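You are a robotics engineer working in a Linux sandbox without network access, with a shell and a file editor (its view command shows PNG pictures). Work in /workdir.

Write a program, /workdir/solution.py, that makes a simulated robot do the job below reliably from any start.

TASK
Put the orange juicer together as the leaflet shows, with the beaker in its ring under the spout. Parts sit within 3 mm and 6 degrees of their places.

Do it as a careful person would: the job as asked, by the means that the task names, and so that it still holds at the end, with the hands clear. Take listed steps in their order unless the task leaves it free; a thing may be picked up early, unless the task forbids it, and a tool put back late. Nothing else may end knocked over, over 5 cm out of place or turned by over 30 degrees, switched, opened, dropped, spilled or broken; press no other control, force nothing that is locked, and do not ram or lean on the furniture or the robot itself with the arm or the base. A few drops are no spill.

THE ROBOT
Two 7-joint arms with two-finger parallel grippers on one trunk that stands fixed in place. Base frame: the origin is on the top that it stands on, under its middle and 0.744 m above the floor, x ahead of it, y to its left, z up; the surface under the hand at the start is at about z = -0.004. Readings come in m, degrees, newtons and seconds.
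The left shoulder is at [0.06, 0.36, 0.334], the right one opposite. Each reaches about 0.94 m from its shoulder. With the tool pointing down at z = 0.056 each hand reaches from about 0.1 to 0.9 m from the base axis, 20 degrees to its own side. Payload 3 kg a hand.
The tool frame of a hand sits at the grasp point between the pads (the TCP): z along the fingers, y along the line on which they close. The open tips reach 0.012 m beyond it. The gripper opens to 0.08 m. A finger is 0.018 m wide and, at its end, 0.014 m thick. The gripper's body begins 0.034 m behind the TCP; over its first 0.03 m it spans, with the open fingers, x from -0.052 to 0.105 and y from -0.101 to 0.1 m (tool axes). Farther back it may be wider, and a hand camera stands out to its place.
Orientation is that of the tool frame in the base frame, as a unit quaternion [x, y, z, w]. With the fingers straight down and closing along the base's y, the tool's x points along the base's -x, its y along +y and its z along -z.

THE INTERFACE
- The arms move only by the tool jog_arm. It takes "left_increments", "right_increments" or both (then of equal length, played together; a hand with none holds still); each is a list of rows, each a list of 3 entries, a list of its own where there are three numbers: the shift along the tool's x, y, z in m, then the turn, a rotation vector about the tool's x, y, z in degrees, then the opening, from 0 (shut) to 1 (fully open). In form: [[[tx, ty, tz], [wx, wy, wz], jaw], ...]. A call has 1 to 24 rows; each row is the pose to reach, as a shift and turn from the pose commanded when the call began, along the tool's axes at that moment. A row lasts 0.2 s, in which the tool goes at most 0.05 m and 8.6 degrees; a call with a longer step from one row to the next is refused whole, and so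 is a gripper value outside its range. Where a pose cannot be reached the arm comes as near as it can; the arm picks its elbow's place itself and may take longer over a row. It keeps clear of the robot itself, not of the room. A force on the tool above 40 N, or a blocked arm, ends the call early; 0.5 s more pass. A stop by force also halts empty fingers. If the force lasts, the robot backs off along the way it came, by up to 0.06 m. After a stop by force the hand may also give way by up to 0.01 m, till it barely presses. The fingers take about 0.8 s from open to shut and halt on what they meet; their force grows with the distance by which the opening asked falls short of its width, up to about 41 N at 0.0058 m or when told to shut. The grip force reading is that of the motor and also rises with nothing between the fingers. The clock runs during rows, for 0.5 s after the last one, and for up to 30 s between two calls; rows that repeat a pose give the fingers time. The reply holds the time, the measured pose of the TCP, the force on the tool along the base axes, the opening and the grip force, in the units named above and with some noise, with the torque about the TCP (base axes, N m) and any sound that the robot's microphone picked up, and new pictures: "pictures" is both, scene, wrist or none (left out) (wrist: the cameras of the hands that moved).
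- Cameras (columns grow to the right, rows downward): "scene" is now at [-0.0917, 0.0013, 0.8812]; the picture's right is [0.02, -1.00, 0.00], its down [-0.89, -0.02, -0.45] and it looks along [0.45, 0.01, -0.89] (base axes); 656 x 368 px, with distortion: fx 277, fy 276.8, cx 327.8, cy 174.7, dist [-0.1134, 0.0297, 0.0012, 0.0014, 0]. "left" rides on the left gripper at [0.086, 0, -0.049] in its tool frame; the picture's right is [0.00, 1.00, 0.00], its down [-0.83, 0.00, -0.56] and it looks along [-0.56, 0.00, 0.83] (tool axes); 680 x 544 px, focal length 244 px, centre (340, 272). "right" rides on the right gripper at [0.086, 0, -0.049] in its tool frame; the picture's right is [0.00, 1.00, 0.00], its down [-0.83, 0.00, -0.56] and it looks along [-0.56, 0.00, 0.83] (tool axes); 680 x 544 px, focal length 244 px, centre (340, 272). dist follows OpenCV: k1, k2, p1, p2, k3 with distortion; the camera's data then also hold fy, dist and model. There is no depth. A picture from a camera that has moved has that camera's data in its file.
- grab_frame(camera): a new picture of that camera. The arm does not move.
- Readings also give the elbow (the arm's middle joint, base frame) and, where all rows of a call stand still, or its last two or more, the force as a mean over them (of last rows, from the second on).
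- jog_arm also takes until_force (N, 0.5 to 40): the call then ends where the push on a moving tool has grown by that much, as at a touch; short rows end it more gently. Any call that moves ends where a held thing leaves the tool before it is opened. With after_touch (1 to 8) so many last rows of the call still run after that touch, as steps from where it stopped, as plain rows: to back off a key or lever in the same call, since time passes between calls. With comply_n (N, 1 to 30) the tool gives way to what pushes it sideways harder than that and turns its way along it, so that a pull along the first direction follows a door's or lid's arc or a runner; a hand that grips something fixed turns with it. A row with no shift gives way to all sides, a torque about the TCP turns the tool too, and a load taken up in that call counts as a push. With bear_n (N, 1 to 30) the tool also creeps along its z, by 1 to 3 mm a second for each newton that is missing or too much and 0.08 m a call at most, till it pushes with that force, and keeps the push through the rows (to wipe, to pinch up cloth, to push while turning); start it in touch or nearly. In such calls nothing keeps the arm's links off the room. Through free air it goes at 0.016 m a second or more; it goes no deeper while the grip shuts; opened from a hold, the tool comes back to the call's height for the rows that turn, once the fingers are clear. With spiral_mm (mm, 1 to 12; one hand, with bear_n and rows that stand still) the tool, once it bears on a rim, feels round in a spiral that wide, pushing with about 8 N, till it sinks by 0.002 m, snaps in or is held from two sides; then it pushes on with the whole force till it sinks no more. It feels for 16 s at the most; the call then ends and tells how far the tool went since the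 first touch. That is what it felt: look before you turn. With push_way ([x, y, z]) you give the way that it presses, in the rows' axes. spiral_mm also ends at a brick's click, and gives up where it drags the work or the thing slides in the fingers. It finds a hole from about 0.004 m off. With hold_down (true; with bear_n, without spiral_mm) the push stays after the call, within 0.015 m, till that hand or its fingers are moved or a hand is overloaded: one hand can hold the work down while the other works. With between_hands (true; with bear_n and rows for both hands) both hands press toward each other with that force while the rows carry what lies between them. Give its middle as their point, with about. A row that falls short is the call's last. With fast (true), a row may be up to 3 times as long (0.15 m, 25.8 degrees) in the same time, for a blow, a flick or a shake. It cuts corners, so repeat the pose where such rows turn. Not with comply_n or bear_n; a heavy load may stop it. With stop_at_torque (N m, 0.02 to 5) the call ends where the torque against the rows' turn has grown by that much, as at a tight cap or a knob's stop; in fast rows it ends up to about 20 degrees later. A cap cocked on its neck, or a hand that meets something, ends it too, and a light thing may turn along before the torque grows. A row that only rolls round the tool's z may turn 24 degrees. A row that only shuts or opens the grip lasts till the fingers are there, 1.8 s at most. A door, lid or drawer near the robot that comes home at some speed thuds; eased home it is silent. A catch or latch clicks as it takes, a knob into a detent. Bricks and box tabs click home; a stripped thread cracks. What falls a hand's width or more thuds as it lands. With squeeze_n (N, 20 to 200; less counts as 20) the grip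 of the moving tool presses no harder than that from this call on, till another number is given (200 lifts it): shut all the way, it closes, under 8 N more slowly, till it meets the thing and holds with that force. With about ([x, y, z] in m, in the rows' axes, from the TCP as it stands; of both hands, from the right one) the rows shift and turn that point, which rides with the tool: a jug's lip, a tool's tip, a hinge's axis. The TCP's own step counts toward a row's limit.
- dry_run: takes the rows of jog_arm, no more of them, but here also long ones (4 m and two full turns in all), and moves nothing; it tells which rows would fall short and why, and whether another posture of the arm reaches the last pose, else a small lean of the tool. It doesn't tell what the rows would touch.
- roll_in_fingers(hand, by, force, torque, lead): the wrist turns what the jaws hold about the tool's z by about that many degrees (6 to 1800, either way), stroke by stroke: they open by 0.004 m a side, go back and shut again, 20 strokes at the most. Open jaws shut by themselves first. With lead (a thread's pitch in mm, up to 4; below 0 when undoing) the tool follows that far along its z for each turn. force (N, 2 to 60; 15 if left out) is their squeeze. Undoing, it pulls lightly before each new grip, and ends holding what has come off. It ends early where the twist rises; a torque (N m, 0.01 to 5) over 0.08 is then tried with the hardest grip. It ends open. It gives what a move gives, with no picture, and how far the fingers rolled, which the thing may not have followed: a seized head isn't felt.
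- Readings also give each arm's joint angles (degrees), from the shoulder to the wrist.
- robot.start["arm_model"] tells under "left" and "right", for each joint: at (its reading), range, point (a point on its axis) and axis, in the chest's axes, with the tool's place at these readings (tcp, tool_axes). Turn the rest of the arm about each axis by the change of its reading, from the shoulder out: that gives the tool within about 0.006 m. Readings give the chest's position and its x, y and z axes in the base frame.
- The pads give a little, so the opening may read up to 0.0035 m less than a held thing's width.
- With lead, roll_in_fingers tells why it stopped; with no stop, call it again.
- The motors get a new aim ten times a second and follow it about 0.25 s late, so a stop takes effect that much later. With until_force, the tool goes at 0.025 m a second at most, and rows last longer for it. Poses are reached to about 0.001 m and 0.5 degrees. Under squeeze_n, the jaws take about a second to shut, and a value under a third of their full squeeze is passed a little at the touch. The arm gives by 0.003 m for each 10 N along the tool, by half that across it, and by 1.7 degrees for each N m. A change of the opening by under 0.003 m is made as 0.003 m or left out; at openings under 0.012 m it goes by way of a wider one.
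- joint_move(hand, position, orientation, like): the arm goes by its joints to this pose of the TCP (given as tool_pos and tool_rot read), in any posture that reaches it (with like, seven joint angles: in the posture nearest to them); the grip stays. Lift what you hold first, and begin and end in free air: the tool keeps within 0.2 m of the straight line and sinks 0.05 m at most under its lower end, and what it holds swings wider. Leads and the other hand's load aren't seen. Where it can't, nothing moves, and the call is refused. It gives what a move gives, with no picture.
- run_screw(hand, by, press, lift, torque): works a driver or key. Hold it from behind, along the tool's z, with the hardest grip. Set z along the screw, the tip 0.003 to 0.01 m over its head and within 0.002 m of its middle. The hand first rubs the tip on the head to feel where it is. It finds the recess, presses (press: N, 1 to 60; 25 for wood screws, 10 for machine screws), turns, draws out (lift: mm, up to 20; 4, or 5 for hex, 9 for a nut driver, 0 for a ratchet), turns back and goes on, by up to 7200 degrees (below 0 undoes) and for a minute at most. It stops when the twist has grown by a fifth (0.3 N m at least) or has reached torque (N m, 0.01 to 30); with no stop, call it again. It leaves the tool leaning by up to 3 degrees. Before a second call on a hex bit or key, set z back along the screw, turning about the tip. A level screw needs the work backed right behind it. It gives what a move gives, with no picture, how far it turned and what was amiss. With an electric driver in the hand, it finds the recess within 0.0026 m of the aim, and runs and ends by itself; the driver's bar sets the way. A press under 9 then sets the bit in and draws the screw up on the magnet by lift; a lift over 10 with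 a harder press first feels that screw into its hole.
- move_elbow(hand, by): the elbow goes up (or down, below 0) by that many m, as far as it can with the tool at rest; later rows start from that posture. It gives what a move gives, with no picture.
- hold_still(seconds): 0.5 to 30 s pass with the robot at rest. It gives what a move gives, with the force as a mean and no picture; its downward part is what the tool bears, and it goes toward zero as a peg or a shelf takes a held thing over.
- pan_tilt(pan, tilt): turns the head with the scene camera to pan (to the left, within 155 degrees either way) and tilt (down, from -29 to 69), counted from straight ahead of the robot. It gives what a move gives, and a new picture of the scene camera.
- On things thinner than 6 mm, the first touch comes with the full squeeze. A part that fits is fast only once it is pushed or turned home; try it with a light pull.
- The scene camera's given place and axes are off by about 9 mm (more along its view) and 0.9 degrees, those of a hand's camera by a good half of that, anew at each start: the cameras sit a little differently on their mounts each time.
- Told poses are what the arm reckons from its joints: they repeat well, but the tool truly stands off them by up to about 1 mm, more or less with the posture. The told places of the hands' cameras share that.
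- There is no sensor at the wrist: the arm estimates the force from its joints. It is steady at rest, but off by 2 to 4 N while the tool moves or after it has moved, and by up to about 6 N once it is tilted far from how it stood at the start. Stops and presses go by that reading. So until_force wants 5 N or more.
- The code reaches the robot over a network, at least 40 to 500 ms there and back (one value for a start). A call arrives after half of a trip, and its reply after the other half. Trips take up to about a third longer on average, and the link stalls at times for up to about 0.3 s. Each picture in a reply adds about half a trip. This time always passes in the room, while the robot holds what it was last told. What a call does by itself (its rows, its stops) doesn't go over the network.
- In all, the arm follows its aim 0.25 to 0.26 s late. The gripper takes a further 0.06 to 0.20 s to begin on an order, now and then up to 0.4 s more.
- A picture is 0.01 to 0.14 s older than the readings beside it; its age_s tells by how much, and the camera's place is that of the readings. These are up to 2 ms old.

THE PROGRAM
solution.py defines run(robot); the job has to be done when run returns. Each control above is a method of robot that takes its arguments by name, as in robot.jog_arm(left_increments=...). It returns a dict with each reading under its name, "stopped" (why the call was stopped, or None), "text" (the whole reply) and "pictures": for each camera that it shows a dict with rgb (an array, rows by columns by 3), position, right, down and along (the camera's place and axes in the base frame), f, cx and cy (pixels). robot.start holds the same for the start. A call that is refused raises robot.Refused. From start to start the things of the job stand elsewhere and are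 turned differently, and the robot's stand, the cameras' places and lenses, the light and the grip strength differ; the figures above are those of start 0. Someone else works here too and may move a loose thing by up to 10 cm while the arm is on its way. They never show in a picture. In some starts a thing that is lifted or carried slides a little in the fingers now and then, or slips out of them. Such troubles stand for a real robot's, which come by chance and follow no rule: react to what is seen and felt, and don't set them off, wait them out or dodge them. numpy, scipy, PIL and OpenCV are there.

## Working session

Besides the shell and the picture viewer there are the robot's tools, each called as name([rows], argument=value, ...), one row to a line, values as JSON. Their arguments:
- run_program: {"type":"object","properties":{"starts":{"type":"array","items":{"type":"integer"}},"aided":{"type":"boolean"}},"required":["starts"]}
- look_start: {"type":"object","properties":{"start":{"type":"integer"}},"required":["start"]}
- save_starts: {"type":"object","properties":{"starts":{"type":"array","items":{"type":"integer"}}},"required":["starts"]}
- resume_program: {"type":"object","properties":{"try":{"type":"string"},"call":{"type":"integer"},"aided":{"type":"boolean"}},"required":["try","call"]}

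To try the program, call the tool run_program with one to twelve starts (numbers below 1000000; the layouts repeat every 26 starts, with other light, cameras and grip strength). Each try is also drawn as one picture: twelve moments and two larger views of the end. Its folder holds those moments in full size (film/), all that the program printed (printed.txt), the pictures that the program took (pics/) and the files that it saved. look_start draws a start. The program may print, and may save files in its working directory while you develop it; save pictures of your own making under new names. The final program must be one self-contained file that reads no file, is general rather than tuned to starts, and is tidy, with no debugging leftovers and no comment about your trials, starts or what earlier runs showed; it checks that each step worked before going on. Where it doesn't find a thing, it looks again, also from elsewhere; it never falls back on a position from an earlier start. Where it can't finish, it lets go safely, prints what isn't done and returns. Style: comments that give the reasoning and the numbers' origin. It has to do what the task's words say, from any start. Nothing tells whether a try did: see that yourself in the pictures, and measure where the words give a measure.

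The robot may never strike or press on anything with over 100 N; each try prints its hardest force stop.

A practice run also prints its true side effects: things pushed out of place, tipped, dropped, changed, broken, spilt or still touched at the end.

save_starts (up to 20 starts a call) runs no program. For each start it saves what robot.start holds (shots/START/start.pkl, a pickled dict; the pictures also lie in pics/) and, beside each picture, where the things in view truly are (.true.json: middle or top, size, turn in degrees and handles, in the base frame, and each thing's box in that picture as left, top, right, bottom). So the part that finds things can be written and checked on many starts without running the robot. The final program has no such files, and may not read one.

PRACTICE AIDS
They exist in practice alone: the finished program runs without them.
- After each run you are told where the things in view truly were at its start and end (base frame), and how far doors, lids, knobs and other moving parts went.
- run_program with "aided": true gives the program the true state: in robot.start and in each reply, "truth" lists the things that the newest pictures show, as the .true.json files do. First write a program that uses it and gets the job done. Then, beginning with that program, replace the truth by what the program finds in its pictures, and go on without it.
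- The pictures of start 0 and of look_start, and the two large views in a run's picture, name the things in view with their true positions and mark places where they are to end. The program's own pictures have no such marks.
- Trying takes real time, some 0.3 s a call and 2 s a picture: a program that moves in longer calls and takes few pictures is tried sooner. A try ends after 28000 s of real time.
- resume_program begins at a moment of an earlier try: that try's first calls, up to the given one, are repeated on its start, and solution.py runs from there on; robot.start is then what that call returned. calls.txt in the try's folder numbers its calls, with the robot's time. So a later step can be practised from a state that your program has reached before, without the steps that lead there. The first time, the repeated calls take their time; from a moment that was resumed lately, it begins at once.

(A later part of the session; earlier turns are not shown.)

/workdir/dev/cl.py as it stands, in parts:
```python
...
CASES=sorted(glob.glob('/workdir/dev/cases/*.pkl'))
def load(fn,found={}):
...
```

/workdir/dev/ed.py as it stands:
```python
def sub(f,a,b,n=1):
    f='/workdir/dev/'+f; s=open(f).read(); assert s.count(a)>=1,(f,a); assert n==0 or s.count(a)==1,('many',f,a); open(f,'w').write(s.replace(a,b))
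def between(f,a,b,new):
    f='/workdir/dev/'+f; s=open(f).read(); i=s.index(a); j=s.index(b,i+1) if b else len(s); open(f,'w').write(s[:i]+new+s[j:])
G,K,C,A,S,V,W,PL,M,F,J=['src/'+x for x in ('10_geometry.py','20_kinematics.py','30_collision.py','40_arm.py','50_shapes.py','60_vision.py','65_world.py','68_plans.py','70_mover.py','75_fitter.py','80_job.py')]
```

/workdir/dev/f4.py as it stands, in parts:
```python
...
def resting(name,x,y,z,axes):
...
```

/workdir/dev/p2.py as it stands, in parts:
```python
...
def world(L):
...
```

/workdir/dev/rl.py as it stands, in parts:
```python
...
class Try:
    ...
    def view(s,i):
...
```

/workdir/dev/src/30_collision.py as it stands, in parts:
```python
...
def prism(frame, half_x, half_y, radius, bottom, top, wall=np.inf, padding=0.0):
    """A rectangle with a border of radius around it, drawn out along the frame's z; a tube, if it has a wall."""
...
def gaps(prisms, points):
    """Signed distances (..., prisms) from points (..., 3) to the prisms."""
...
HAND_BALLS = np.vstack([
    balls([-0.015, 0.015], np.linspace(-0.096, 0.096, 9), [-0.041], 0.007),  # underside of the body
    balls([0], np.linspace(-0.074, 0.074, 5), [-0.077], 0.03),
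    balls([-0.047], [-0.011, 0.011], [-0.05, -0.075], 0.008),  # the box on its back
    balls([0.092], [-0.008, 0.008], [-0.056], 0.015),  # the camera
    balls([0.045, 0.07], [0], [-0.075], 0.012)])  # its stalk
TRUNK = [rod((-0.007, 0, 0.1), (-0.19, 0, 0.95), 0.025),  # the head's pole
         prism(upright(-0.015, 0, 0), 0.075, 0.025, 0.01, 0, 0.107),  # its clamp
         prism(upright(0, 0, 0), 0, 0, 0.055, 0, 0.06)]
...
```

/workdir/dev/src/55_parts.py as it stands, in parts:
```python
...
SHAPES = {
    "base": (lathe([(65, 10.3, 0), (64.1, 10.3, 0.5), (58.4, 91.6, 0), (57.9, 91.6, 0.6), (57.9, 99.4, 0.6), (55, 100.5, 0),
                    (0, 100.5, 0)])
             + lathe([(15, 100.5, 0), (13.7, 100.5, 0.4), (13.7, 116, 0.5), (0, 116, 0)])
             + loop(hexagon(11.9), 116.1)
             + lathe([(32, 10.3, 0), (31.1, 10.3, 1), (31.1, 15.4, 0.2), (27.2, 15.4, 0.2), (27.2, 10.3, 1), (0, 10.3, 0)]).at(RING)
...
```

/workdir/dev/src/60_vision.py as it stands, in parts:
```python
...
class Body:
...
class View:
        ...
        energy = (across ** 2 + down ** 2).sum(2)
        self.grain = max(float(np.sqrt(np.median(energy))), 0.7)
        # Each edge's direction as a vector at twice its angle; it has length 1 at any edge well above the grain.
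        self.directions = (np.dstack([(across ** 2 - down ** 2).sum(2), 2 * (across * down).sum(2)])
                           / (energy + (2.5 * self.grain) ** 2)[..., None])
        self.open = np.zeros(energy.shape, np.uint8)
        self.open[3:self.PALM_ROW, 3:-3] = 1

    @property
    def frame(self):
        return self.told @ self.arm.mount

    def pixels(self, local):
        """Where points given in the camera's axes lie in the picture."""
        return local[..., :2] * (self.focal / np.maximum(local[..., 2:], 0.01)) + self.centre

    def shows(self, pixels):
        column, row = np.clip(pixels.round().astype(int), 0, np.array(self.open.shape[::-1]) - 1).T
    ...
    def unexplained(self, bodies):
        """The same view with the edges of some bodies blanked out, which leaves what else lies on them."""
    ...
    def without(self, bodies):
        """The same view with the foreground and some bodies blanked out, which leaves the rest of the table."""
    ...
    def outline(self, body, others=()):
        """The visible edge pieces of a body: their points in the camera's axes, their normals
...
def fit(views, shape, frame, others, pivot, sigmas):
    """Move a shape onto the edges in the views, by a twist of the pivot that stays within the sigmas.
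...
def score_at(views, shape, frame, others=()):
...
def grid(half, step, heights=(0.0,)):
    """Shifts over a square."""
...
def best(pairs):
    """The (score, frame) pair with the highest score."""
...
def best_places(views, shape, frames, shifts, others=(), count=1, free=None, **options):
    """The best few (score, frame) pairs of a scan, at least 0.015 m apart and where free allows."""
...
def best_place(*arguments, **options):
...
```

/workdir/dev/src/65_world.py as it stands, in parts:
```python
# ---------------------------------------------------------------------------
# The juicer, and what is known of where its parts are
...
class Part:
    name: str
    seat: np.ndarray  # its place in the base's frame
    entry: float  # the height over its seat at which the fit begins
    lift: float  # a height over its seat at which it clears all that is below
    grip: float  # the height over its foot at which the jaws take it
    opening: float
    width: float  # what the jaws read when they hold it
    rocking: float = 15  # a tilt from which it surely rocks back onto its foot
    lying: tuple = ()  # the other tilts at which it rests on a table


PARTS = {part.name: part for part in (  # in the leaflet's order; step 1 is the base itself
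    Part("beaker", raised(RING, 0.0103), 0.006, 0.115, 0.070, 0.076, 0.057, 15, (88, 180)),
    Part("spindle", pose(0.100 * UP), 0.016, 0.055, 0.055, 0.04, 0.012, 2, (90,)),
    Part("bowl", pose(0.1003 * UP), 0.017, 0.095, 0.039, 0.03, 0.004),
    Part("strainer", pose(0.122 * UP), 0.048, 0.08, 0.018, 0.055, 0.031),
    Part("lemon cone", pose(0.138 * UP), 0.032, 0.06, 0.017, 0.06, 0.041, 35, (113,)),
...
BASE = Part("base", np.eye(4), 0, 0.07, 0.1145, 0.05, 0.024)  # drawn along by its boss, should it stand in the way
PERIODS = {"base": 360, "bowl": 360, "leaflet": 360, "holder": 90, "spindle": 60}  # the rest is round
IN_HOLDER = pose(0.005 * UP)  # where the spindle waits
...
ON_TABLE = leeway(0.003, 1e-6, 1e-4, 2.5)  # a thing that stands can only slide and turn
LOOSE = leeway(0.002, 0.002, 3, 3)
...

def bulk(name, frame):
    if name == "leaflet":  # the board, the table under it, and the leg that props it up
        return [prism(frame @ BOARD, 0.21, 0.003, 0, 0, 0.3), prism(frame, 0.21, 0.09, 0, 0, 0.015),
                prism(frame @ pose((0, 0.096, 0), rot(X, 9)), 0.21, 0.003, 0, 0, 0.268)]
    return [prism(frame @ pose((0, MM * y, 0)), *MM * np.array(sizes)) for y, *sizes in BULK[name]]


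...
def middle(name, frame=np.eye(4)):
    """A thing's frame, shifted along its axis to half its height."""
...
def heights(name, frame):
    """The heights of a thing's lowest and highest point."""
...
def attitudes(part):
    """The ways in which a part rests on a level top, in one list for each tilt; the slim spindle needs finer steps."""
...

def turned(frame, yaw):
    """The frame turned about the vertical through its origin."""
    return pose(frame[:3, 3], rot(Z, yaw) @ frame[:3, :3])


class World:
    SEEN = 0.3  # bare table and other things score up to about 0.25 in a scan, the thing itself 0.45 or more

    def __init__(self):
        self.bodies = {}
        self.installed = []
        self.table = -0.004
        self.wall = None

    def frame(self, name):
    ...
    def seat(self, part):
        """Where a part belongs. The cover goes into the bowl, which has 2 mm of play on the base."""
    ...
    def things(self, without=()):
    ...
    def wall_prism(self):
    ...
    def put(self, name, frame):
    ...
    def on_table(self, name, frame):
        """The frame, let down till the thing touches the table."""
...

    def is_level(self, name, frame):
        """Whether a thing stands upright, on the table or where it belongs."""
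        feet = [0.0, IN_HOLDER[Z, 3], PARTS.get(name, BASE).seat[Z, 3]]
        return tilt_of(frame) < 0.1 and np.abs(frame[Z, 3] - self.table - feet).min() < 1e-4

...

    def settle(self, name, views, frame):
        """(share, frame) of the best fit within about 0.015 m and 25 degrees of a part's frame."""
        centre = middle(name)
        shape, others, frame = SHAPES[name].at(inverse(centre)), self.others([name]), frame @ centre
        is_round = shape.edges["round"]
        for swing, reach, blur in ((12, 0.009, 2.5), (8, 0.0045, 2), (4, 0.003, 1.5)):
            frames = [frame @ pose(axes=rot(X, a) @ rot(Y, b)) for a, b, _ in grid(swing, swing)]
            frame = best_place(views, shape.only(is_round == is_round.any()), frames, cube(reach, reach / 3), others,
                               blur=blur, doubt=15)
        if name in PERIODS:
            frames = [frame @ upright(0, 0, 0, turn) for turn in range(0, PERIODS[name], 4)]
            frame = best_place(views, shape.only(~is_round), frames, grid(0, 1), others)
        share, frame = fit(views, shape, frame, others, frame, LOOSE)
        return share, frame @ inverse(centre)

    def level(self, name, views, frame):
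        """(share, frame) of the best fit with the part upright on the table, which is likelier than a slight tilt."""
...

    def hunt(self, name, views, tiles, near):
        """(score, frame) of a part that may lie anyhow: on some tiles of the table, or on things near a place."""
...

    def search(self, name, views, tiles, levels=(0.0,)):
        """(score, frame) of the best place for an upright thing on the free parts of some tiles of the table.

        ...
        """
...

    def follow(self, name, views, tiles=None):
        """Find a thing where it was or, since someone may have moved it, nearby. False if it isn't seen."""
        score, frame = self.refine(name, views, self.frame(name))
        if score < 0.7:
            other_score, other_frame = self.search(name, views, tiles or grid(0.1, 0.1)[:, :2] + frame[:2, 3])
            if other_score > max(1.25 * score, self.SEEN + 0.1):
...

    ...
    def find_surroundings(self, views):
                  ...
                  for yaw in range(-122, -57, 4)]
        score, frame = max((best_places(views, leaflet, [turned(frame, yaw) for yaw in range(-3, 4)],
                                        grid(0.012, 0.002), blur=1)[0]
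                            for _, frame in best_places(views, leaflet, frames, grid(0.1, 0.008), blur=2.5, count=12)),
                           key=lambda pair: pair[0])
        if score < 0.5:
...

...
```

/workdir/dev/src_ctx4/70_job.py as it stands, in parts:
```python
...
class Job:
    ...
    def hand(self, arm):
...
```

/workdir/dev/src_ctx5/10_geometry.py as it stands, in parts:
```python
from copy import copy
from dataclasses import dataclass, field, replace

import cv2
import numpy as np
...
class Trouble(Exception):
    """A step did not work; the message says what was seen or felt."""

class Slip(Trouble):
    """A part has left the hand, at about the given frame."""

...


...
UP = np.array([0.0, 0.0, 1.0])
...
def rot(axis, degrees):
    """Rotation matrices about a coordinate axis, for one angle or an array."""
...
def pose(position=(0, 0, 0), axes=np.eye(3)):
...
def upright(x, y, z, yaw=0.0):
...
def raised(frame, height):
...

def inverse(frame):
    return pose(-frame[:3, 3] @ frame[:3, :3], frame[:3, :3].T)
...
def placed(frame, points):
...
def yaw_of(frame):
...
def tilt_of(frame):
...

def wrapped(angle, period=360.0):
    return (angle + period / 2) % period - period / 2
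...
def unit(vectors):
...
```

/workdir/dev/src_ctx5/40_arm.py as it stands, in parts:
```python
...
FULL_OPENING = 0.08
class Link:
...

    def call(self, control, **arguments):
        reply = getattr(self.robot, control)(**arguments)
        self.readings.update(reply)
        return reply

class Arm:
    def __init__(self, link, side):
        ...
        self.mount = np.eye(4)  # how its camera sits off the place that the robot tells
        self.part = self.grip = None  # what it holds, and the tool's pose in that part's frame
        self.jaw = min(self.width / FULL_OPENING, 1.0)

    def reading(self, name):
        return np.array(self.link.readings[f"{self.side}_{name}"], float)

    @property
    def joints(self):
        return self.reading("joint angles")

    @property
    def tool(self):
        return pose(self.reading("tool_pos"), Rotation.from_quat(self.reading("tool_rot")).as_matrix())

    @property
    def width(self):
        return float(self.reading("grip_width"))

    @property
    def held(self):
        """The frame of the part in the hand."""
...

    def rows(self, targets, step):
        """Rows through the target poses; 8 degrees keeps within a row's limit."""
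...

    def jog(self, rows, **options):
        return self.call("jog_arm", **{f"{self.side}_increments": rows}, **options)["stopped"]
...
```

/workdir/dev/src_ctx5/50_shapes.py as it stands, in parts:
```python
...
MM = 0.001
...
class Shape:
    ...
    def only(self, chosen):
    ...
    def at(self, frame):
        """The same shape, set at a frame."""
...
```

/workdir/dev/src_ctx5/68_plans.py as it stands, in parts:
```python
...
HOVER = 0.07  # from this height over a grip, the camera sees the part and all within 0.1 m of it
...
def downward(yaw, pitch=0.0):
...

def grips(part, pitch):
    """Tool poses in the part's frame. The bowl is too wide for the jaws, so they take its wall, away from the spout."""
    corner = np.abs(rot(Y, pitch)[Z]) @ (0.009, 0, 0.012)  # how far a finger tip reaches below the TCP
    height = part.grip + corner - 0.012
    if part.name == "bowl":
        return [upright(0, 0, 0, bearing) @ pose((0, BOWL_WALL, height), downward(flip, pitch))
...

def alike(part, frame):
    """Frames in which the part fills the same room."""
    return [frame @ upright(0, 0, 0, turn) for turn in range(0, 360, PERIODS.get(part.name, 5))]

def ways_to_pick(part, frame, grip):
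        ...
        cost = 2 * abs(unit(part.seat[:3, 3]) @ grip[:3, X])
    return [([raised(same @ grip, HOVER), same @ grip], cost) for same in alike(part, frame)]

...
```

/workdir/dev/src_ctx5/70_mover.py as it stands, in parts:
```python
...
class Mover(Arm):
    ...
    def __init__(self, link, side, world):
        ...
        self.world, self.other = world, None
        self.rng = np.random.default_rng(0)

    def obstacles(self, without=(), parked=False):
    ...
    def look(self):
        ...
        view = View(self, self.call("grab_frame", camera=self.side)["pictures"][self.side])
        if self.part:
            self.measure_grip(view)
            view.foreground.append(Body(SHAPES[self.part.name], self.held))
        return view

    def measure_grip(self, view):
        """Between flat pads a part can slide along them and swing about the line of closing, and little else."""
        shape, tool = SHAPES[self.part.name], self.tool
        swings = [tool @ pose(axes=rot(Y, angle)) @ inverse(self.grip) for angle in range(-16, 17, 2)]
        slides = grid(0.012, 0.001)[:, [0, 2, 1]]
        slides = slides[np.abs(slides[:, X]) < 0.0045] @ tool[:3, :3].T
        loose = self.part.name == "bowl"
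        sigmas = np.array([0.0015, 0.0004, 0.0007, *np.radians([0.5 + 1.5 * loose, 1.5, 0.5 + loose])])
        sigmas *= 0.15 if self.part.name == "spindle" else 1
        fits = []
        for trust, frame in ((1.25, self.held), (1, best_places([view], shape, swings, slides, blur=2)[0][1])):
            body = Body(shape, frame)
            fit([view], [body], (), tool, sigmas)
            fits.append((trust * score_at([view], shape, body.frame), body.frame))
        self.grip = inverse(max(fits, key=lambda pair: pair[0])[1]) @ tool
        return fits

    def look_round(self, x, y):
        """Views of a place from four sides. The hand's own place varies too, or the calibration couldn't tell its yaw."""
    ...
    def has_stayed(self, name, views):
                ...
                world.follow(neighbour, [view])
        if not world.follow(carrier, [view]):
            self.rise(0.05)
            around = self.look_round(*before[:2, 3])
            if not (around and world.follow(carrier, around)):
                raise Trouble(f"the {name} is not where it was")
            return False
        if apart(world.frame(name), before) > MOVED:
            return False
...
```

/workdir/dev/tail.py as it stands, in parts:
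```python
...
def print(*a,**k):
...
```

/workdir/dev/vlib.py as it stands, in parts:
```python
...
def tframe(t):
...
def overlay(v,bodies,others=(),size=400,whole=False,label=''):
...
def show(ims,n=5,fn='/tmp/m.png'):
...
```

```bash
cd /workdir/dev; cat g6.py; echo ------; cat vlib.py; echo -----; cat p2.py; echo ----; cat e5.py; echo ----; cat s2.py events.py seg.sh; ls ../runs | tail -40 | tr '\n' ' '; df -h /workdir | tail -1
```

```text
import pickle,numpy as np,collections
np.set_printoptions(precision=1,suppress=True,linewidth=200)
R=sum((pickle.load(open(f'/tmp/g{k}.pkl','rb')) for k in (0,1)),[]); print(len(R))
bad=lambda e,t:np.linalg.norm(e)>2.8 or abs(t)>3.2
for name,key in (('score',lambda o:o[0]),('share',lambda o:o[1]),('sum',lambda o:o[0]+o[1])):
  for trust in (1.0,1.1,1.25):
    for pen in (0,0.005,0.01):
        B=collections.Counter()
        for run,i,n,e0,out in R:
            o=max(enumerate(out),key=lambda q:key(q[1])*(trust if q[0]==0 else 1)*(1-pen*np.linalg.norm(q[1][4]*[1,1,1,.5,.5,.5])))[1]
            B[n]+=bad(o[2],o[3])
        print(name,trust,pen,sum(B.values()),[int(x) for x in B.values()])
print(list(B))
for run,i,n,e0,out in R:
    o=max(enumerate(out),key=lambda q:(q[1][0]+q[1][1])*(1.1 if q[0]==0 else 1)*(1-0.005*np.linalg.norm(q[1][4]*[1,1,1,.5,.5,.5])))[1]
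    if bad(o[2],o[3]) or bad(*e0): print('BAD' if bad(o[2],o[3]) else 'ok ',run,i,n,e0[0],round(e0[1]),f'{out[0][0]:.2f} {out[0][1]:.2f} -> {o[0]:.2f} {o[1]:.2f}',o[2],round(o[3]),o[4][[0,2,4]])
------
import glob,pickle,time,sys
src=''.join(open(f).read() for f in sorted(glob.glob('/workdir/dev/src/[1-6]*.py')))
exec(compile(src,'src','exec'))
np.set_printoptions(precision=2,suppress=True,linewidth=200)
NAMES={'juicer base':'base','juice beaker':'beaker','drive spindle':'spindle','spindle holder':'holder','juicer bowl':'bowl','pulp strainer':'strainer','lemon cone':'lemon cone','orange cone':'orange cone','dust cover':'cover','leaflet':'leaflet'}
class FakeArm:
    def __init__(s,side): s.side=side; s.mount=np.eye(4)
def mkview(e,arm):
    sd=e['cam']; arm.tool=pose(e[sd+'_tool_pos'],Rotation.from_quat(e[sd+'_tool_rot']).as_matrix()); arm.width=e[sd+'_grip_width']
    v=View(arm,e); v.rgb=e['rgb']; v.e=e; return v
def tframe(t):
    n=NAMES[t['name']]; z=t['foot_top_z'][0]
    return upright(*t['centre'][:2],z,t['yaw'])@pose((0,{'base':0.04,'bowl':0.0155}.get(n,0),0))
def truths(entries):
    T={}
    for e in entries:
        for t in e.get('truth',[]):
            if t['name'] in NAMES: T[NAMES[t['name']]]=tframe(t)
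    if 'holder' in T: T['holder'][2,3]=T['base'][2,3] if 'base' in T else T['holder'][2,3]-0.005
    elif 'spindle' in T: T['holder']=raised(T['spindle'],-0.005)
    return T
def survey(n):
    L=pickle.load(open(glob.glob(f'/workdir/runs/01[56]_start{n}/log.pkl')[0],'rb')); A={s:FakeArm(s) for s in SIDES}
    return A,[mkview(e,A[e['cam']]) for e in L[1:]],truths(L)
STARTS=[26,27,28,29,30,32,34,35,37,41,45,47,49,51]
def overlay(v,bodies,others=(),size=400,whole=False,label=''):
    O=[v.outline(b,list(others)+list(bodies)+v.fingers) for b in bodies]
    U=np.vstack([v.pixels(o[0]) for o in O]); N=np.vstack([o[1] for o in O]); k=v.shows(U); U=U[k]; N=N[k]
    if whole or not len(U): c0=np.array([340,272.]); s=size/680
    else: c0=(U.min(0)+U.max(0))/2; s=min(size*0.88/max(np.ptp(U,axis=0).max(),1),7)
    M=np.array([[s,0,size/2-s*c0[0]],[0,s,size/2-s*c0[1]]]); im=cv2.warpAffine(v.rgb[...,::-1].copy(),M,(size,size),flags=cv2.INTER_CUBIC); im=((im/255.)**0.65*255).astype(np.uint8)
    for u in U: cv2.circle(im,tuple(np.round((u*s+M[:,2])*8).astype(int)),7,(0,255,0),-1,cv2.LINE_AA,3)
    cv2.putText(im,label,(5,18),0,0.55,(0,255,255),1)
    return im
def show(ims,n=5,fn='/tmp/m.png'):
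    ims=list(ims)
    while len(ims)%n: ims.append(ims[0]*0)
    cv2.imwrite(fn,np.vstack([np.hstack(ims[i:i+n]) for i in range(0,len(ims),n)]))
def mm6(t): return np.r_[t[:3]*1000,np.degrees(t[3:])]

def log13():
    return sum((pickle.load(open(f'/workdir/runs/{f}_start13/log.pkl','rb')) for f in ('010','013','014')),[])
-----
import glob,pickle,time,sys
exec(''.join(open(f).read() for f in sorted(glob.glob('src/*.py'))))
from vlib import NAMES,tframe
T=pickle.load(open('truths.pkl','rb')); WALL={**pickle.load(open('walls0.pkl','rb')),**pickle.load(open('walls1.pkl','rb'))}
def world(L):
    W=World(); F={NAMES[n]:tframe(t) for n,t in T[L].items() if n in NAMES}; W.table=F['base'][2,3]; F['holder']=raised(F['spindle'],-0.005)
    if 'lemon cone' not in F: F['lemon cone']=upright(0.189,0.482,W.table) if L==9 else None
    for n,f in sorted(F.items(),key=lambda x:x[0]):
        if f is not None: W.put(n,f)
    W.wall=WALL.get(L,upright(F['leaflet'][0,3]+0.11,0,0)); return W
if __name__=='__main__':
  for L in range(int(sys.argv[1]),26,2):
    W=world(L); out=[]
    for n,part in PARTS.items():
        if n not in W.bodies: out.append(n+'?'); continue
        res=[]; seat=W.seat(PARTS[n]); pk={}; pt={}
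        for s in SIDES:
            body=TRUNK+arm_prisms([x for x in SIDES if x!=s][0],PARK)+W.room(); hand=hand_balls(part.opening)
            for pitch in PITCHES[:1 if n=='bowl' else 9]:
                for g in grips(part,pitch):
                    p=find_approaches(s,ways_to_pick(part,W.frame(n),g),body+W.things([n]),hand,PARK)
                    q=find_approaches(s,ways_to_seat(part,seat,g),body+W.things([n]+W.installed[1:]),hand,PARK)
                    fl=lambda a:'*' if abs(a.joints[4])>70 else ''
                    if p: pk[s[0]+str(pitch)+fl(p[0])]=1
                    if q: pt[s[0]+str(pitch)+fl(q[0])]=1
                    if p and q: res.append((round(p[0].cost+q[0].cost+abs(pitch)/10,1),f'{s[0]}{pitch}{fl(p[0])}/{fl(q[0])}'))
        res.sort(); res=list({k:c for c,k in res[::-1]}.items()); res.sort(key=lambda x:x[1])
        if not res or res[0][1]>4.5 or '*' in res[0][0]: out.append(f"\n   {n} {W.frame(n)[:2,3].round(2)} "+(' '.join(f'{k}:{c}' for k,c in res[:5]) if res else f'NONE pick {list(pk)} put {list(pt)}'))
        W.put(n,seat); W.installed.append(n)
    if out: print(L,*out,flush=True)
----
def _run(robot):
    job=Job(robot); job.begin(); world=job.world
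    rng=np.random.default_rng(int(abs(world.frame('base')[0,3])*1e7))
    k=int(rng.choice([0,0,0,1,2,3,4,5])); parts=list(PARTS.values()); cases=[]
    for i,part in enumerate(parts):
        try:
            if i<k: job.handle(part); continue
            plan=job.plan(part); arm=plan.arm; arm.other.park()
            if not arm.grasp(part,plan.grip) and not arm.grasp(part,plan.grip): continue
            try:
                arm.lift()
                for _ in range(8):
                    r=rng.choice([rng.uniform(0,0.03),rng.uniform(0.03,0.12),rng.uniform(0.08,0.2)]); a=rng.uniform(0,360)
                    f=shifted(world.seat(part),r*rot(Z,a)[:,0]); f[2,3]=max(f[2,3]+part.lift,0.13) if i==k else [0.13,0.13,0.19,0.19,0.19,0.2][k]
                    if arm.go([([s@arm.grip],0) for s in alike(part,f)]): break
                f=arm.held; arm.part=None
            except Slip as s: f=s.frame; arm.rise(0.1)
            arm.set_jaws(FULL_OPENING); arm.rise(0.04); i0=len(LOG)
            arm.look_round(*f[:2,3])
            cases.append((part.name,f,i0,len(LOG),{n:b.frame for n,b in world.bodies.items()},list(world.installed),world.table,world.wall))
            P('DROP',part.name,k,TR[part.name]['centre'],TR[part.name]['tilt'])
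        except Trouble as t:
            P('TROUBLE',t)
            for arm in job.arms: arm.part=None; arm.set_jaws(FULL_OPENING); arm.rise(0.05)
            if i<k: k=i
    pickle.dump(cases,open('cases.pkl','wb'))
----
from vlib import *
np.set_printoptions(precision=0)
for d in sorted(sum((glob.glob(f'/workdir/runs/{a}*') for a in sys.argv[1:]),[])):
    L=pickle.load(open(d+'/log.pkl','rb')); out=[]
    for i,(c,a,r) in enumerate(L):
        if 'squeeze_n' in a:
            sd=list(a)[0].split('_')[0]; n=min(r['truth'],key=lambda t:np.linalg.norm(np.subtract(t['centre'],r[sd+'_tool_pos']))); e='ok'
            for k in range(i+1,len(L)):
                c2,a2,r2=L[k]
                if isinstance(r2,str) or c2 in('grab_frame','dry_run'): continue
                if c2=='jog_arm' and list(a2.values())[0][0][2]>0: e=f"{r2['time']-r['time']:.0f}s"; break
                if 'left the' in (r2['stopped'] or '') or r2[sd+'_grip_width']<0.002: e=f"SLIP+{k-i}:{r2['time']-r['time']:.1f}s:{(r2['stopped'] or '')[11:16]}"; break
            out.append(f"{NAMES[n['name']][:3]} {e}")
    print(d[-2:],', '.join(out))
# true slides in the hand, slips, and things moved by someone else
from vlib import *
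np.set_printoptions(precision=0)
for d in sorted(sum((glob.glob(f'/workdir/runs/{a}*') for a in sys.argv[1:]),[])):
    L=pickle.load(open(d+'/log.pkl','rb')); R={}; last={}; hold=None; n0=d.split('start')[1]; fell={}
    tr=lambda r:{NAMES[t['name']]:t for t in ([] if isinstance(r,str) else r.get('truth',[])) if t['name'] in NAMES}
    for i,(c,a,r) in enumerate(L):
        if isinstance(r,str): continue
        R.update(r); T=tr(r)
        tools={s:pose(R[s+'_tool_pos'],Rotation.from_quat(R[s+'_tool_rot']).as_matrix()) for s in SIDES}
        s=[s for s in SIDES if R[s+'_grasp_force']>15 and R[s+'_grip_width']>0.002]
        st=r.get('stopped') or ''; how=c[:3]+''.join('+'+k[:3] for k in a if k in('spiral_mm','bear_n','until_force'))
        if st and 'as much as' not in st and 'left the tool' not in st and 'spiral_mm' not in a: print(n0,i,'STOP',how,hold and hold[0],st[:130])
        if 'left the tool' in st and hold:
            end=[tr(x[2])[hold[0]] for x in L[i:i+14] if hold[0] in tr(x[2])]
            print(n0,i,'SLIP',how,hold[0],f"{R['time']-hold[2]:.0f}s F{hold[4]:.0f} w{R[hold[3]+'_grip_width']*1000:.0f} at",placed(tools[hold[3]],hold[1])*1000,'->',*[(np.array(e['centre'])*1000).__str__()+str(e['tilt']) for e in end[:1]+end[-1:]]); fell[hold[0]]=i; hold=None; continue
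        if s and T:
            n=hold[0] if hold else min(T,key=lambda n:np.linalg.norm(T[n]['centre']-tools[s[0]][:3,3]))
            if n in T:
                p=placed(inverse(tools[s[0]]),T[n]['centre'])
                if hold and np.linalg.norm(p-hold[1])>0.0022: print(n0,i,'slide',n,how,(p-hold[1])*1000,'tilt',T[n]['tilt'],round(180-tilt_of(tools[s[0]])),'w',R[s[0]+'_grip_width'])
                hold=(n,p,hold[2] if hold else R['time'],s[0],R[s[0]+'_grasp_force']); last.pop(n,None); T.pop(n)
        elif not s: hold=None
        for n,t in T.items():
            if n in last and np.linalg.norm(np.subtract(t['centre'],last[n][0]['centre']))>0.004:
                if i>fell.get(n,-99)+14: print(n0,last[n][1],i,'MOVED',n,np.array(last[n][0]['centre'])*1000,np.array(t['centre'])*1000,t['tilt'])
                fell[n]=i
            last[n]=(t,i)
# seg.sh TRY from to
awk -F'[][]' -v a=$2 -v b=$3 '$2+0>=a && $2+0<=b && /^\[/' /workdir/runs/*$1/dev.txt | grep -v "STOPPED\|spiral" | cut -c1-${4:-170}
019_start56 019_start57 019_start58 019_start59 019_start60 019_start61 019_start62 019_start63 019_start64 020_start59 021_start0 021_start1 021_start13 021_start22 022_start25 022_start8 023_start0 024_start25 024_start55 024_start60 025_start65 025_start66 025_start67 025_start68 025_start69 025_start70 025_start71 025_start72 025_start73 025_start74 025_start76 025_start77 026_start80 026_start81 026_start82 026_start83 026_start84 026_start85 026_start87 026_start88 /dev/vda        252G  3.4G   78G   5% /
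```

```bash
cd /workdir/dev; export OMP_NUM_THREADS=1; cat > f7.py <<'E'
from cl import *
ims=[]
for fn in CASES:
    tag=fn[19:-4]
    c,W,V=load(fn); T=c['truth']
    if 'holder' not in W.bodies: continue
    h=W.frame('holder'); d=np.linalg.norm(h[:2,3]-c['drop'][:2])
    if d>0.2 and c['name']!='spindle': continue
    t=T['spindle']; where=np.linalg.norm(h[:2,3]-t['centre'][:2])
    out=[]
    others=W.others(['spindle']); 
    if c['name']!='spindle' and T[c['name']]['tilt']<2: others.append(Body(SHAPES[c['name']],tframe(T[c['name']])))
    for home in [h@IN_HOLDER]+([tframe(t)] if where>0.005 and t['tilt']<2 else []):
        r=[fit(V,SHAPES['spindle'],turned(home,a),others,home,ON_TABLE*0.3) for a in (0,20,40)]; s,f=best(r)
        out.append(f"{s:.2f} {score_at(V,SHAPES['spindle'],f,others):.2f}")
    print(tag,f'd{d:.2f}','IN' if where<0.005 else f'empty z{t["foot_top_z"][0]-W.table:.3f}',*out,sep='  ')
    if c['name']=='spindle': ims+=[overlay(v,[Body(SHAPES['holder'],upright(*t['centre'][:2],t['foot_top_z'][0]))],size=200,label=tag) for v in V[:4]]
show(ims,8)
E
python3 f7.py
```

```text
65_060_bea  d0.17  IN  0.31 0.53
66_118_spi  d0.00  IN  0.20 0.45
70_293_ora  d0.13  empty z0.100  0.03 0.00  0.00 0.00
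72_067_bea  d0.16  IN  0.33 0.56
80_060_bea  d0.11  IN  0.31 0.56
80_092_spi  d0.11  empty z0.010  0.04 0.04  0.24 0.44
80_125_bow  d0.08  empty z0.010  0.05 -0.06  0.27 0.56
81_059_bea  d0.16  IN  0.31 0.52
83_063_bea  d0.13  IN  0.27 0.45
83_100_spi  d0.07  empty z0.000  0.03 -0.04  0.22 0.44
83_181_str  d0.16  empty z0.000  0.04 0.03  0.24 0.36
83_221_lem  d0.15  empty z0.000  0.03 -0.03  0.27 0.56
84_101_spi  d0.22  empty z0.007  0.04 -0.05
84_177_str  d0.10  empty z0.007  0.03 0.04
84_213_lem  d0.13  empty z0.007  0.06 0.08
84_247_ora  d0.07  empty z0.007  0.03 -0.01
85_249_ora  d0.18  empty z0.100  0.03 -0.05  0.33 0.63
87_060_bea  d0.16  IN  0.34 0.56
87_095_spi  d0.24  empty z0.010  0.04 -0.04
87_129_bow  d0.08  empty z0.010  0.03 -0.01
87_178_str  d0.17  empty z0.010  0.04 -0.01
87_214_lem  d0.18  empty z0.010  0.03 -0.04
87_251_ora  d0.18  empty z0.010  0.02 -0.07
88_104_spi  d0.11  empty z0.000  0.02 -0.07  0.19 0.42
```

```bash
cd /workdir/dev; export OMP_NUM_THREADS=1; cat > f8.py <<'E'
from cl import *
ims=[]
for fn in CASES:
    tag=fn[19:-4]
    if tag not in ('66_118_spi','80_092_spi','88_104_spi','83_100_spi'): continue
    c,W,V=load(fn); near=np.array(c['drop'][:2])
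    s,f=W.hunt('spindle',V,grid(.2,.1)[:,:2]+near,near)
    b=Body(SHAPES['spindle'],f)
    vs=sorted(V,key=lambda v:-v.shows(v.pixels(v.outline(b)[0])).sum())[:2]
    for v in vs:
        im=overlay(v,[b],size=1360,whole=True); u=(v.pixels(placed(inverse(v.frame),f[:3,3]))-[340,272])*2+680
        im=cv2.getRectSubPix(im,(300,300),tuple(map(float,u))); cv2.putText(im,f'{tag} {f[2,3]-W.table:.3f}',(5,18),0,0.5,(0,255,255),1); ims.append(im)
show(ims,4)
E
python3 f8.py
```

```text
(no output)
```

View /tmp/m.png

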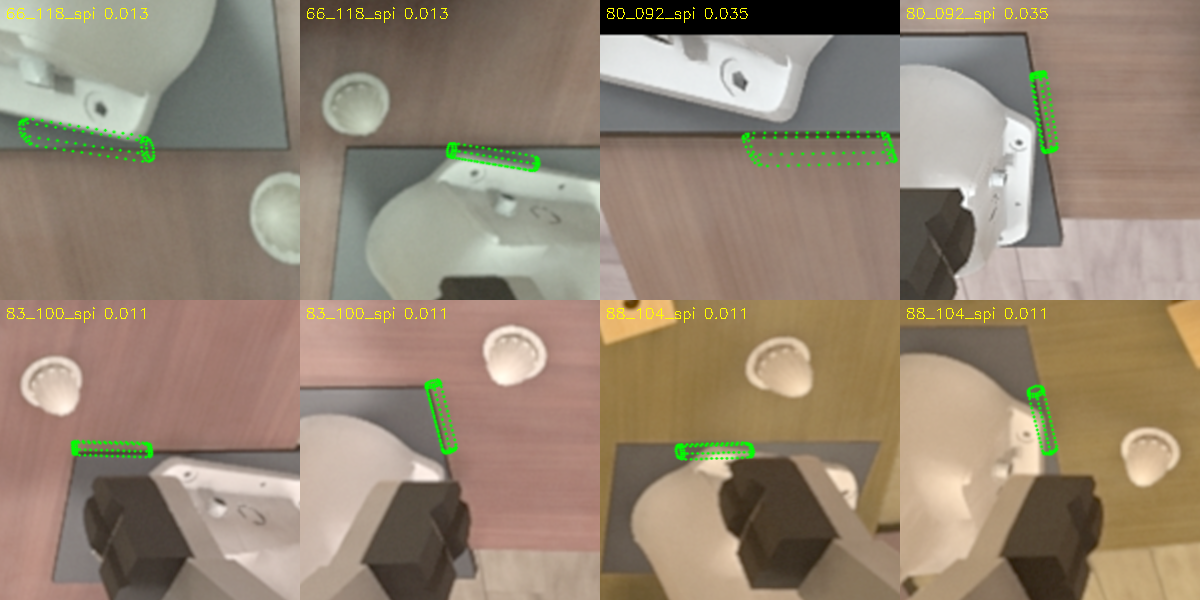

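```bash
cd /workdir/dev; export OMP_NUM_THREADS=1; cat > /tmp/ed1.py <<'E'
from ed import *
between(G,'class Slip(Trouble):','# ------','')
sub(G,'def wrapped(','''def bearing_of(frame):
    """The direction toward which a frame is tilted."""
    return np.degrees(np.arctan2(frame[Y, Z], frame[X, Z]))


def wrapped(''')
sub(G,'def inverse(frame):','''def turned(frame, yaw):
    """The frame turned about the vertical through its origin."""
    return pose(frame[:3, 3], rot(Z, yaw) @ frame[:3, :3])


def inverse(frame):''')
sub(G,'from dataclasses import dataclass, field, replace\n','from dataclasses import dataclass, field, replace\nfrom itertools import product\n')
between(W,'def turned(frame, yaw):','class World','')
sub(W,'''    lying: tuple = ()  # the other tilts at which it rests on a table
''','''    lying: tuple = ()  # the other tilts at which it rests on a table
    fallen: bool = False  # whether opening and width are those of a pinch on it as it lies

    @property
    def period(self):
        """The turn about its axis after which the same grip fits again; 0 if any turn will do."""
        return 360 if self.fallen else PERIODS.get(self.name, 0)
''')
between(W,'    def is_level(','    def settle(','''    def resting(self, name, frame):
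        """The nearest frame in which a thing rests on the bare table."""
        tilt = min((0,) + PARTS.get(name, BASE).lying, key=lambda tilt: abs(tilt - tilt_of(frame)))
        axes = rot(Z, bearing_of(frame) if tilt else yaw_of(frame)) @ rot(Y, tilt)
        return self.on_table(name, pose(middle(name, frame)[:3, 3], axes) @ inverse(middle(name)))

    def is_level(self, name, frame):
        """Whether a thing rests on the bare table or where it belongs, and doesn't lean on another."""
        *lean, height = (frame - self.resting(name, frame))[Z]
        feet = np.array([0, IN_HOLDER[Z, 3], PARTS.get(name, BASE).seat[Z, 3]])
        return np.abs(lean).max() < 0.002 and np.abs(height - feet).min() < 0.0002

    def is_seated(self, part, frame):
        """Whether a frame is the part's seat, within the task's 3 mm and 6 degrees."""
        miss = inverse(self.seat(part)) @ frame
        return (np.linalg.norm(miss[:3, 3]) < 0.003 and tilt_of(miss) < 6
                and (part.name != "bowl" or abs(yaw_of(miss)) < 6))

    def refine(self, name, views, frame):
        """(score, frame) of the best fit close to a frame."""
        shape, others = self.shape(name), self.others(self.group(name))
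        turns = range(-30, 30, 5) if name == "spindle" else (-2, 0, 2) if name in PERIODS else (0,)
        frame = best_place(views, shape, [turned(frame, turn) for turn in turns], grid(0.004, 0.0008), others)
        sigmas = ON_TABLE if self.is_level(name, frame) else LOOSE
        frame = fit(views, shape, frame, others, pose(middle(name, frame)[:3, 3]), sigmas)[1]
        return score_at(views, shape, frame, others), frame

''')
between(W,'    def level(','    def search(','''    def level(self, name, views, frame, bonus=1.2):
        """(share, frame) of the best fit that keeps a frame's height and tilt, which are likelier than any others."""
        share, frame = fit(views, SHAPES[name], frame, self.others([name]), pose(frame[:3, 3]), ON_TABLE)
        return bonus * share, frame

    def likely_places(self, name, views, tiles):
        """Rough frames in which a part may lie: on some tiles of the table, or on things where it was last seen."""
        centre, is_round = middle(name), SHAPES[name].edges["round"]
        shape = SHAPES[name].only(is_round == is_round.any()).at(inverse(centre))
        solids = (TRUNK + self.things([name, "beaker", "cover"])
                  + [self.wall_prism(), prism(self.frame("leaflet"), 0.21, 0.1, 0.015, 0, 0.1)])
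        options = dict(count=3, doubt=15, free=lambda places: gaps(solids, places).min(-1) > -0.003)
        bare = [view.without(self.others([name])) for view in views]
        plain = [view.without([self.bodies["leaflet"]]) for view in views]
        places = []
        for group in attitudes(PARTS[name]):
            height = middle(name, self.on_table(name, pose(axes=group[0])))[Z, 3]
            step = 0.004 if len(group) > 1 else 0.002
            frames = [pose((x, y, height), axes) for x, y in tiles for axes in group]
            places += best_places(bare, shape, frames, grid(0.048, step), blur=500 * step, **options)
            frames = [pose((*self.frame(name)[:2, 3], height + level), axes)
                      for level in (0.03, 0.09, 0.15) for axes in group]
            shifts = grid(0.072, step + 0.002, np.arange(-0.027, 0.03, step + 0.002))
            places += best_places(plain, shape, frames, shifts, blur=500 * step + 0.5, **options)
        return [frame @ inverse(centre) for _, frame in places]

    def hunt(self, part, views, tiles):
        """Find a part that may lie anyhow; returns the score of its new frame."""
        name = part.name
        views = [view.unexplained(self.others([name])) for view in views]
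        found = [self.settle(name, views, frame) for frame in self.likely_places(name, views, tiles)]
        for _, frame in list(found):
            rest = self.resting(name, frame)
            if np.linalg.norm((rest - frame)[:3, Z]) < 0.25 and abs((rest - frame)[Z, 3]) < 0.01:
                found.append(self.level(name, views, rest))
        homes = [self.seat(part), self.resting(name, self.frame(name))]
        if name == "spindle":  # upright, it shows so little from above that any straight line would beat it
            homes.append(self.frame("holder") @ IN_HOLDER)
        found += [self.level(name, views, home, 3 if name == "spindle" and tilt_of(home) < 1 else 1.2) for home in homes]
        self.found = found
        self.put(name, best(found)[1])
        return score_at(views, SHAPES[name], self.frame(name), self.others([name]))

''')
sub(W,'''    def follow(self, name, views, tiles=None):''','''    def follow(self, name, views):''')
sub(W,'''        if score < 0.7:
            other_score, other_frame = self.search(name, views, tiles or grid(0.1, 0.1)[:, :2] + frame[:2, 3])''','''        if score < 0.7 and tilt_of(frame) < 0.1:
            other_score, other_frame = self.search(name, views, tiles_round(frame, 0.1))''')
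sub(W,'def bulk(name, frame):','''def tiles_round(frame, half):
    return grid(half, 0.1)[:, :2] + frame[:2, 3]


def bulk(name, frame):''')
sub(W,'''        score, frame = max((best_places(views, leaflet, [turned(frame, yaw) for yaw in range(-3, 4)],
                                        grid(0.012, 0.002), blur=1)[0]
                            for _, frame in best_places(views, leaflet, frames, grid(0.1, 0.008), blur=2.5, count=12)),
                           key=lambda pair: pair[0])''','''        rough = best_places(views, leaflet, frames, grid(0.1, 0.008), blur=2.5, count=12)
        score, frame = best(best_places(views, leaflet, [turned(frame, yaw) for yaw in range(-3, 4)],
                                        grid(0.012, 0.002), blur=1)[0] for _, frame in rough)''')

# plans
sub(PL,'''    corner = np.abs(rot(Y, pitch)[Z]) @ (0.009, 0, 0.012)  # how far a finger tip reaches below the TCP
    height = part.grip + corner - 0.012
''','''    height = part.grip + tip_depth(pitch) - tip_depth(0)
''')
sub(PL,'def grips(part, pitch):','''def tip_depth(pitch):
    """How far the corner of a finger tip reaches below the TCP."""
    return np.abs(rot(Y, pitch)[Z]) @ (0.009, 0, 0.012)


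def grips(part, pitch):''')
sub(PL,'def alike(part, frame):','''def pinches(part, frame, pitch):
    """(cost, part, grip) wherever level jaws find a hold on a part that has fallen over.

    The cost grows as the pads meet it askew. Above its axis they can take the beaker by rim and bottom.
    """
    edges, length = SHAPES[part.name].at(frame).edges, heights(part.name, np.eye(4))[1]
    normals = np.concatenate([edges["faces"], unit(edges["faces"].sum(1, keepdims=True))], 1)
    lowest = heights(part.name, frame)[0] + tip_depth(pitch) + 0.0005
    for along, rise, yaw in product((0.37, 0.5, 0.85), (0, 0.006, 0.025), range(0, 360, 15)):
        x, y, z = placed(frame, along * length * UP)
        tool = pose((x, y, max(z + rise, lowest)), downward(bearing_of(frame) + yaw, pitch))
        points = placed(inverse(tool), edges["point"])
        on_pads = np.flatnonzero((np.abs(points[:, X]) < 0.008) & (np.abs(points[:, Z] - 0.002) < 0.008))
        if not len(on_pads) or points[:, Z].min() < -0.031:  # the hand's body begins at -0.034
            continue
        ends = on_pads[[points[on_pads, Y].argmin(), points[on_pads, Y].argmax()]]
        centre, width = points[ends, Y].mean(), np.ptp(points[ends, Y])
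        squareness = (normals[ends] @ tool[:3, Y] * [[-1], [1]]).max(1).min()
        passed = np.abs(points @ rot(Y, pitch)[X]) < 0.016  # by the fingers on their way down
        span = 2 * np.abs(points[passed, Y] - centre).max()
        if squareness > 0.6 and span < FULL_OPENING - 0.003:
            yield (20 * (1 - squareness) + 150 * np.maximum(span - 0.062, 0) + 60 * rise,
                   replace(part, opening=min(span + 0.02, FULL_OPENING), width=width, fallen=True),
                   inverse(frame) @ tool @ pose((0, centre, 0)))


def putting(part, grip):
    """The tool's axes for putting a part down: as upright as the hand's body allows or, failing that, as it lies."""
    axes = downward(0, np.arange(-70, 71))
    foot = (placed(inverse(grip), SHAPES[part.name].edges["point"]) @ axes[:, Z].T).min(0)
    room = (HAND_BALLS[:, :3] @ axes[:, Z].T - HAND_BALLS[:, 3:]).min(0) - foot
    tilts = np.where(room > 0.004, np.degrees(np.arccos(np.clip(axes[:, Z] @ grip[Z, :3], -1, 1))), np.inf)
    wanted = part.lying[0] if part.fallen and part.lying and tilts.min() > part.rocking else 0
    return pose(axes=axes[np.abs(tilts - wanted).argmin()])


def alike(part, frame):''')
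sub(PL,'range(0, 360, PERIODS.get(part.name, 5))','range(0, 360, part.period or 5)')
sub(PL,'''    return [([raised(same @ grip, HOVER), same @ grip], cost) for same in alike(part, frame)]''','''    tools = [same @ grip for same in alike(part, frame)]
    return [([raised(tool, HOVER), tool], cost + 8 * abs(tool[Z, Y])) for tool in tools]  # level jaws clear a tilted part''')

# arm / mover
between(A,'''    def call(self, control, **arguments):
        """Make a call, and check''','    def jog(','''    def call(self, control, **arguments):
        return self.link.call(control, **arguments)

''')
sub(A,'''        self.part = self.grip = None  # what it holds, and the tool's pose in that part's frame
''','')
between(A,'''    @property
    def held(''','    def rows(','')
sub(M,'''        self.rng = np.random.default_rng(0)
''','''        self.part = self.grip = None  # what it holds, and the tool's pose in that part's frame
        self.rng = np.random.default_rng(0)

    @property
    def held(self):
        """The frame of the part in the hand."""
        return self.tool @ inverse(self.grip)

    def call(self, control, **arguments):
        """Make a call, and check that what the hand holds is still there."""
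        reply = super().call(control, **arguments)
        if "left the tool" in (reply.get("stopped") or ""):  # the jaws take a moment to show whether it is gone
            super().call("hold_still", seconds=1.5)
            reply = {**reply, "stopped": None}
        if self.part and self.width < 0.4 * self.part.width:
            name, self.part = self.part.name, None
            self.world.put(name, self.world.resting(name, self.held))
            raise Trouble(f"the {name} slipped out of the fingers")
        return reply
''')
between(M,'    def measure_grip(','    def look_round(','''    def measure_grip(self, view):
        """Between flat pads a part can slide along them and swing about the line of closing, and little else."""
        shape, tool = SHAPES[self.part.name], self.tool
        slides = MM * np.array(list(product(range(-8, 9), [0], range(-15, 16)))) @ tool[:3, :3].T
        starts = [(1.25, self.held)]  # it has most likely stayed as it was
        for swing in range(-30, 31, 10):
            frames = [tool @ pose(axes=rot(Y, swing + angle)) @ inverse(self.grip) for angle in range(-4, 5, 2)]
            starts.append((1, best_place([view], shape, frames, slides, blur=2)))
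        loose = self.part.name == "bowl"  # it hangs by its wall
        sigmas = np.array([0.0015, 0.0004, 0.0007, *np.radians([0.5 + 1.5 * loose, 1.5, 0.5 + loose])])
        fits = []
        for bonus, frame in starts:
            share, frame = fit([view], shape, frame, (), tool, sigmas)
            fits.append((bonus * (share + score_at([view], shape, frame)), frame))
        self.grip = inverse(best(fits)[1]) @ tool

''')
sub(M,'''        if self.part:
            self.measure_grip(view)
''','''        if self.part:
            if self.part.name != "spindle":  # it mirrors the fingers, which hides its true edges
                self.measure_grip(view)
''')
sub(M,'''        if not world.follow(carrier, [view]):
            self.rise(0.05)
            around = self.look_round(*before[:2, 3])
            if not (around and world.follow(carrier, around)):
                raise Trouble(f"the {name} is not where it was")
            return False
''','''        if not world.follow(carrier, [view]):
            self.rise(0.05)
            around = carrier not in PARTS and self.look_round(*before[:2, 3])  # a part may also have fallen over
            if not (around and world.follow(carrier, around)):
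                raise Trouble(f"the {name} is not where it was")
            return False
''')
E
PYTHONPATH=. python3 /tmp/ed1.py; grep -n "lower\|press" ../runs/025_start69/dev.txt | head -30
```

```text
28:[61]    lower [0.3 1.4 0.5] F [-0.4 -0.9  2.5]
42:[94]    lower [-0.   0.3  0.1] F [0.5 0.5 0.1]
53:[131]    lower [-0.  -0.5 -0.2] F [-0.1  0.7 -1.6]
64:[164]    lower [0.7 0.8 0.4] F [-1.   1.5  0. ]
76:[202]    lower [ 0.  -0.  28.5] F [0.3 1.2 0.9]
77:[205]    lower [-0.2  0.6  0.3] F [ 0.2 -0.1  0.8]
89:[244]    lower [-0.3 -0.3  0.2] F [-1.2  0.6  1.1]
100:[280]    lower [-0.8 -0.1  0.4] F [-0.1 -0.8  0.4]
```

```bash
cd /workdir/dev; export OMP_NUM_THREADS=1; python3 events.py 019 021 022 023 024 025 2>&1 | grep "MOVED\|SLIP" | cut -c1-170
```

```text
53 58 SLIP jog+unt beaker 13s F39 w39 at [607.  64.  59.] -> [603.  64.  40.]0 [603.  64.  40.]0
54 53 SLIP joi beaker 7s F36 w9 at [205.  77.  99.] -> [195.  78.  33.]14 [196.  79.  33.]13
58 47 48 MOVED beaker [535.  71.  35.] [497.   7.  35.] 0
61 37 38 MOVED beaker [438. 105.  30.] [414. 117.  30.] 0
```

```bash
cd /workdir/dev; export OMP_NUM_THREADS=1; for r in 021 022 023 024 025 026; do python3 events.py $r 2>&1 | grep "MOVED\|SLIP\|Error" | awk -v r=$r 'r!="026" || /SLIP/' | cut -c1-150; done
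```

```text
FileNotFoundError: [Errno 2] No such file or directory: '/workdir/runs/021_start0/log.pkl'
25 49 SLIP jog base 2s F38 w0 at [210.  94. 117.] -> [211.  96.  50.]0 [211.  96.  50.]0
65 54 SLIP jog beaker 2s F27 w0 at [295. -18. 102.] -> [218. -32.  22.]88 [218. -32.  22.]88
66 50 SLIP jog beaker 1s F30 w1 at [298. -20.  99.] -> [293. -25.  30.]0 [293. -25.  30.]0
66 112 SLIP jog spindle 1s F30 w0 at [256. 176. 100.] -> [256. 178.  32.]0 [256. 177.  32.]0
66 326 SLIP jog orange cone 2s F30 w25 at [442. -97.  89.] -> [ 527. -142.   16.]118 [ 555. -124.   15.]119
66 391 392 MOVED orange cone [ 555. -129.   15.] [ 554. -124.   15.] 119
67 57 58 MOVED beaker [101. -73.  28.] [174. -24.  28.] 0
67 116 SLIP jog spindle 1s F30 w0 at [152. 105.  99.] -> [153. 106.  31.]1 [152. 106.  31.]0
67 265 SLIP jog lemon cone 1s F30 w1 at [420. 212.  79.] -> [421. 210.  12.]0 [421. 210.  12.]0
67 294 SLIP jog lemon cone 2s F30 w0 at [421. 210.  82.] -> [426. 206.  12.]0 [426. 206.  12.]0
67 323 SLIP jog lemon cone 2s F30 w26 at [426. 206.  82.] -> [423. 240.  13.]2 [424. 238.  12.]0
67 352 SLIP jog lemon cone 1s F30 w5 at [423. 238.  80.] -> [434. 240.  12.]0 [434. 240.  12.]0
67 469 SLIP jog cover 2s F30 w0 at [ 456. -225.  105.] -> [ 391. -215.   39.]5 [ 384. -214.   35.]0
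68 235 SLIP joi orange cone 5s F44 w12 at [ 363. -128.  120.] -> [ 375. -147.   21.]0 [ 375. -147.   21.]0
68 251 252 MOVED orange cone [ 375. -147.   21.] [ 454. -135.   21.] 0
68 270 SLIP jog orange cone 2s F44 w5 at [ 461. -134.   91.] -> [531. -23.  22.]96 [526. -18.  17.]119
68 318 319 MOVED orange cone [526. -18.  16.] [518. -16.  17.] 119
68 338 339 MOVED orange cone [518. -17.  16.] [492. -20.  17.] 119
70 83 SLIP jog spindle 1s F30 w0 at [248. 276. 104.] -> [249. 277.  35.]0 [249. 277.  35.]0
70 286 SLIP joi orange cone 5s F30 w0 at [306. 156. 239.] -> [313. 374.  21.]108 [193. 403.  18.]119
72 37 38 MOVED beaker [392. 287.  30.] [387. 240.  30.] 0
72 59 60 MOVED beaker [408. 158. 192.] [504. 105.  24.] 86
73 49 50 MOVED beaker [ 244. -123.   37.] [ 197. -175.   37.] 0
77 269 SLIP jog orange cone 2s F39 w16 at [461. -88.  89.] -> [ 464. -102.   19.]0 [ 464. -102.   19.]0
80 209 SLIP jog orange cone 2s F43 w4 at [248. -94.  80.] -> [243. -95.  18.]0 [243. -95.  18.]0
82 162 SLIP jog strainer 2s F29 w0 at [ 284. -349.   74.] -> [ 283. -349.    6.]0 [ 283. -349.    6.]0
82 279 SLIP joi orange cone 6s F29 w14 at [500. -87. 135.] -> [ 355. -196.   35.]72 [ 365. -111.   21.]125
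83 56 SLIP jog beaker 2s F30 w9 at [230.  -1. 100.] -> [232.  -3.  32.]0 [232.  -3.  32.]0
84 131 SLIP jog bowl 2s F38 w0 at [270. 453.  88.] -> [270. 462.  20.]0 [270. 462.  20.]0
84 205 SLIP jog lemon cone 2s F38 w30 at [217. 287.  89.] -> [206. 297.  19.]0 [206. 297.  19.]0
87 122 SLIP joi bowl 5s F34 w0 at [349. 383. 133.] -> [343. 384.  15.]0 [343. 384.  15.]0
```

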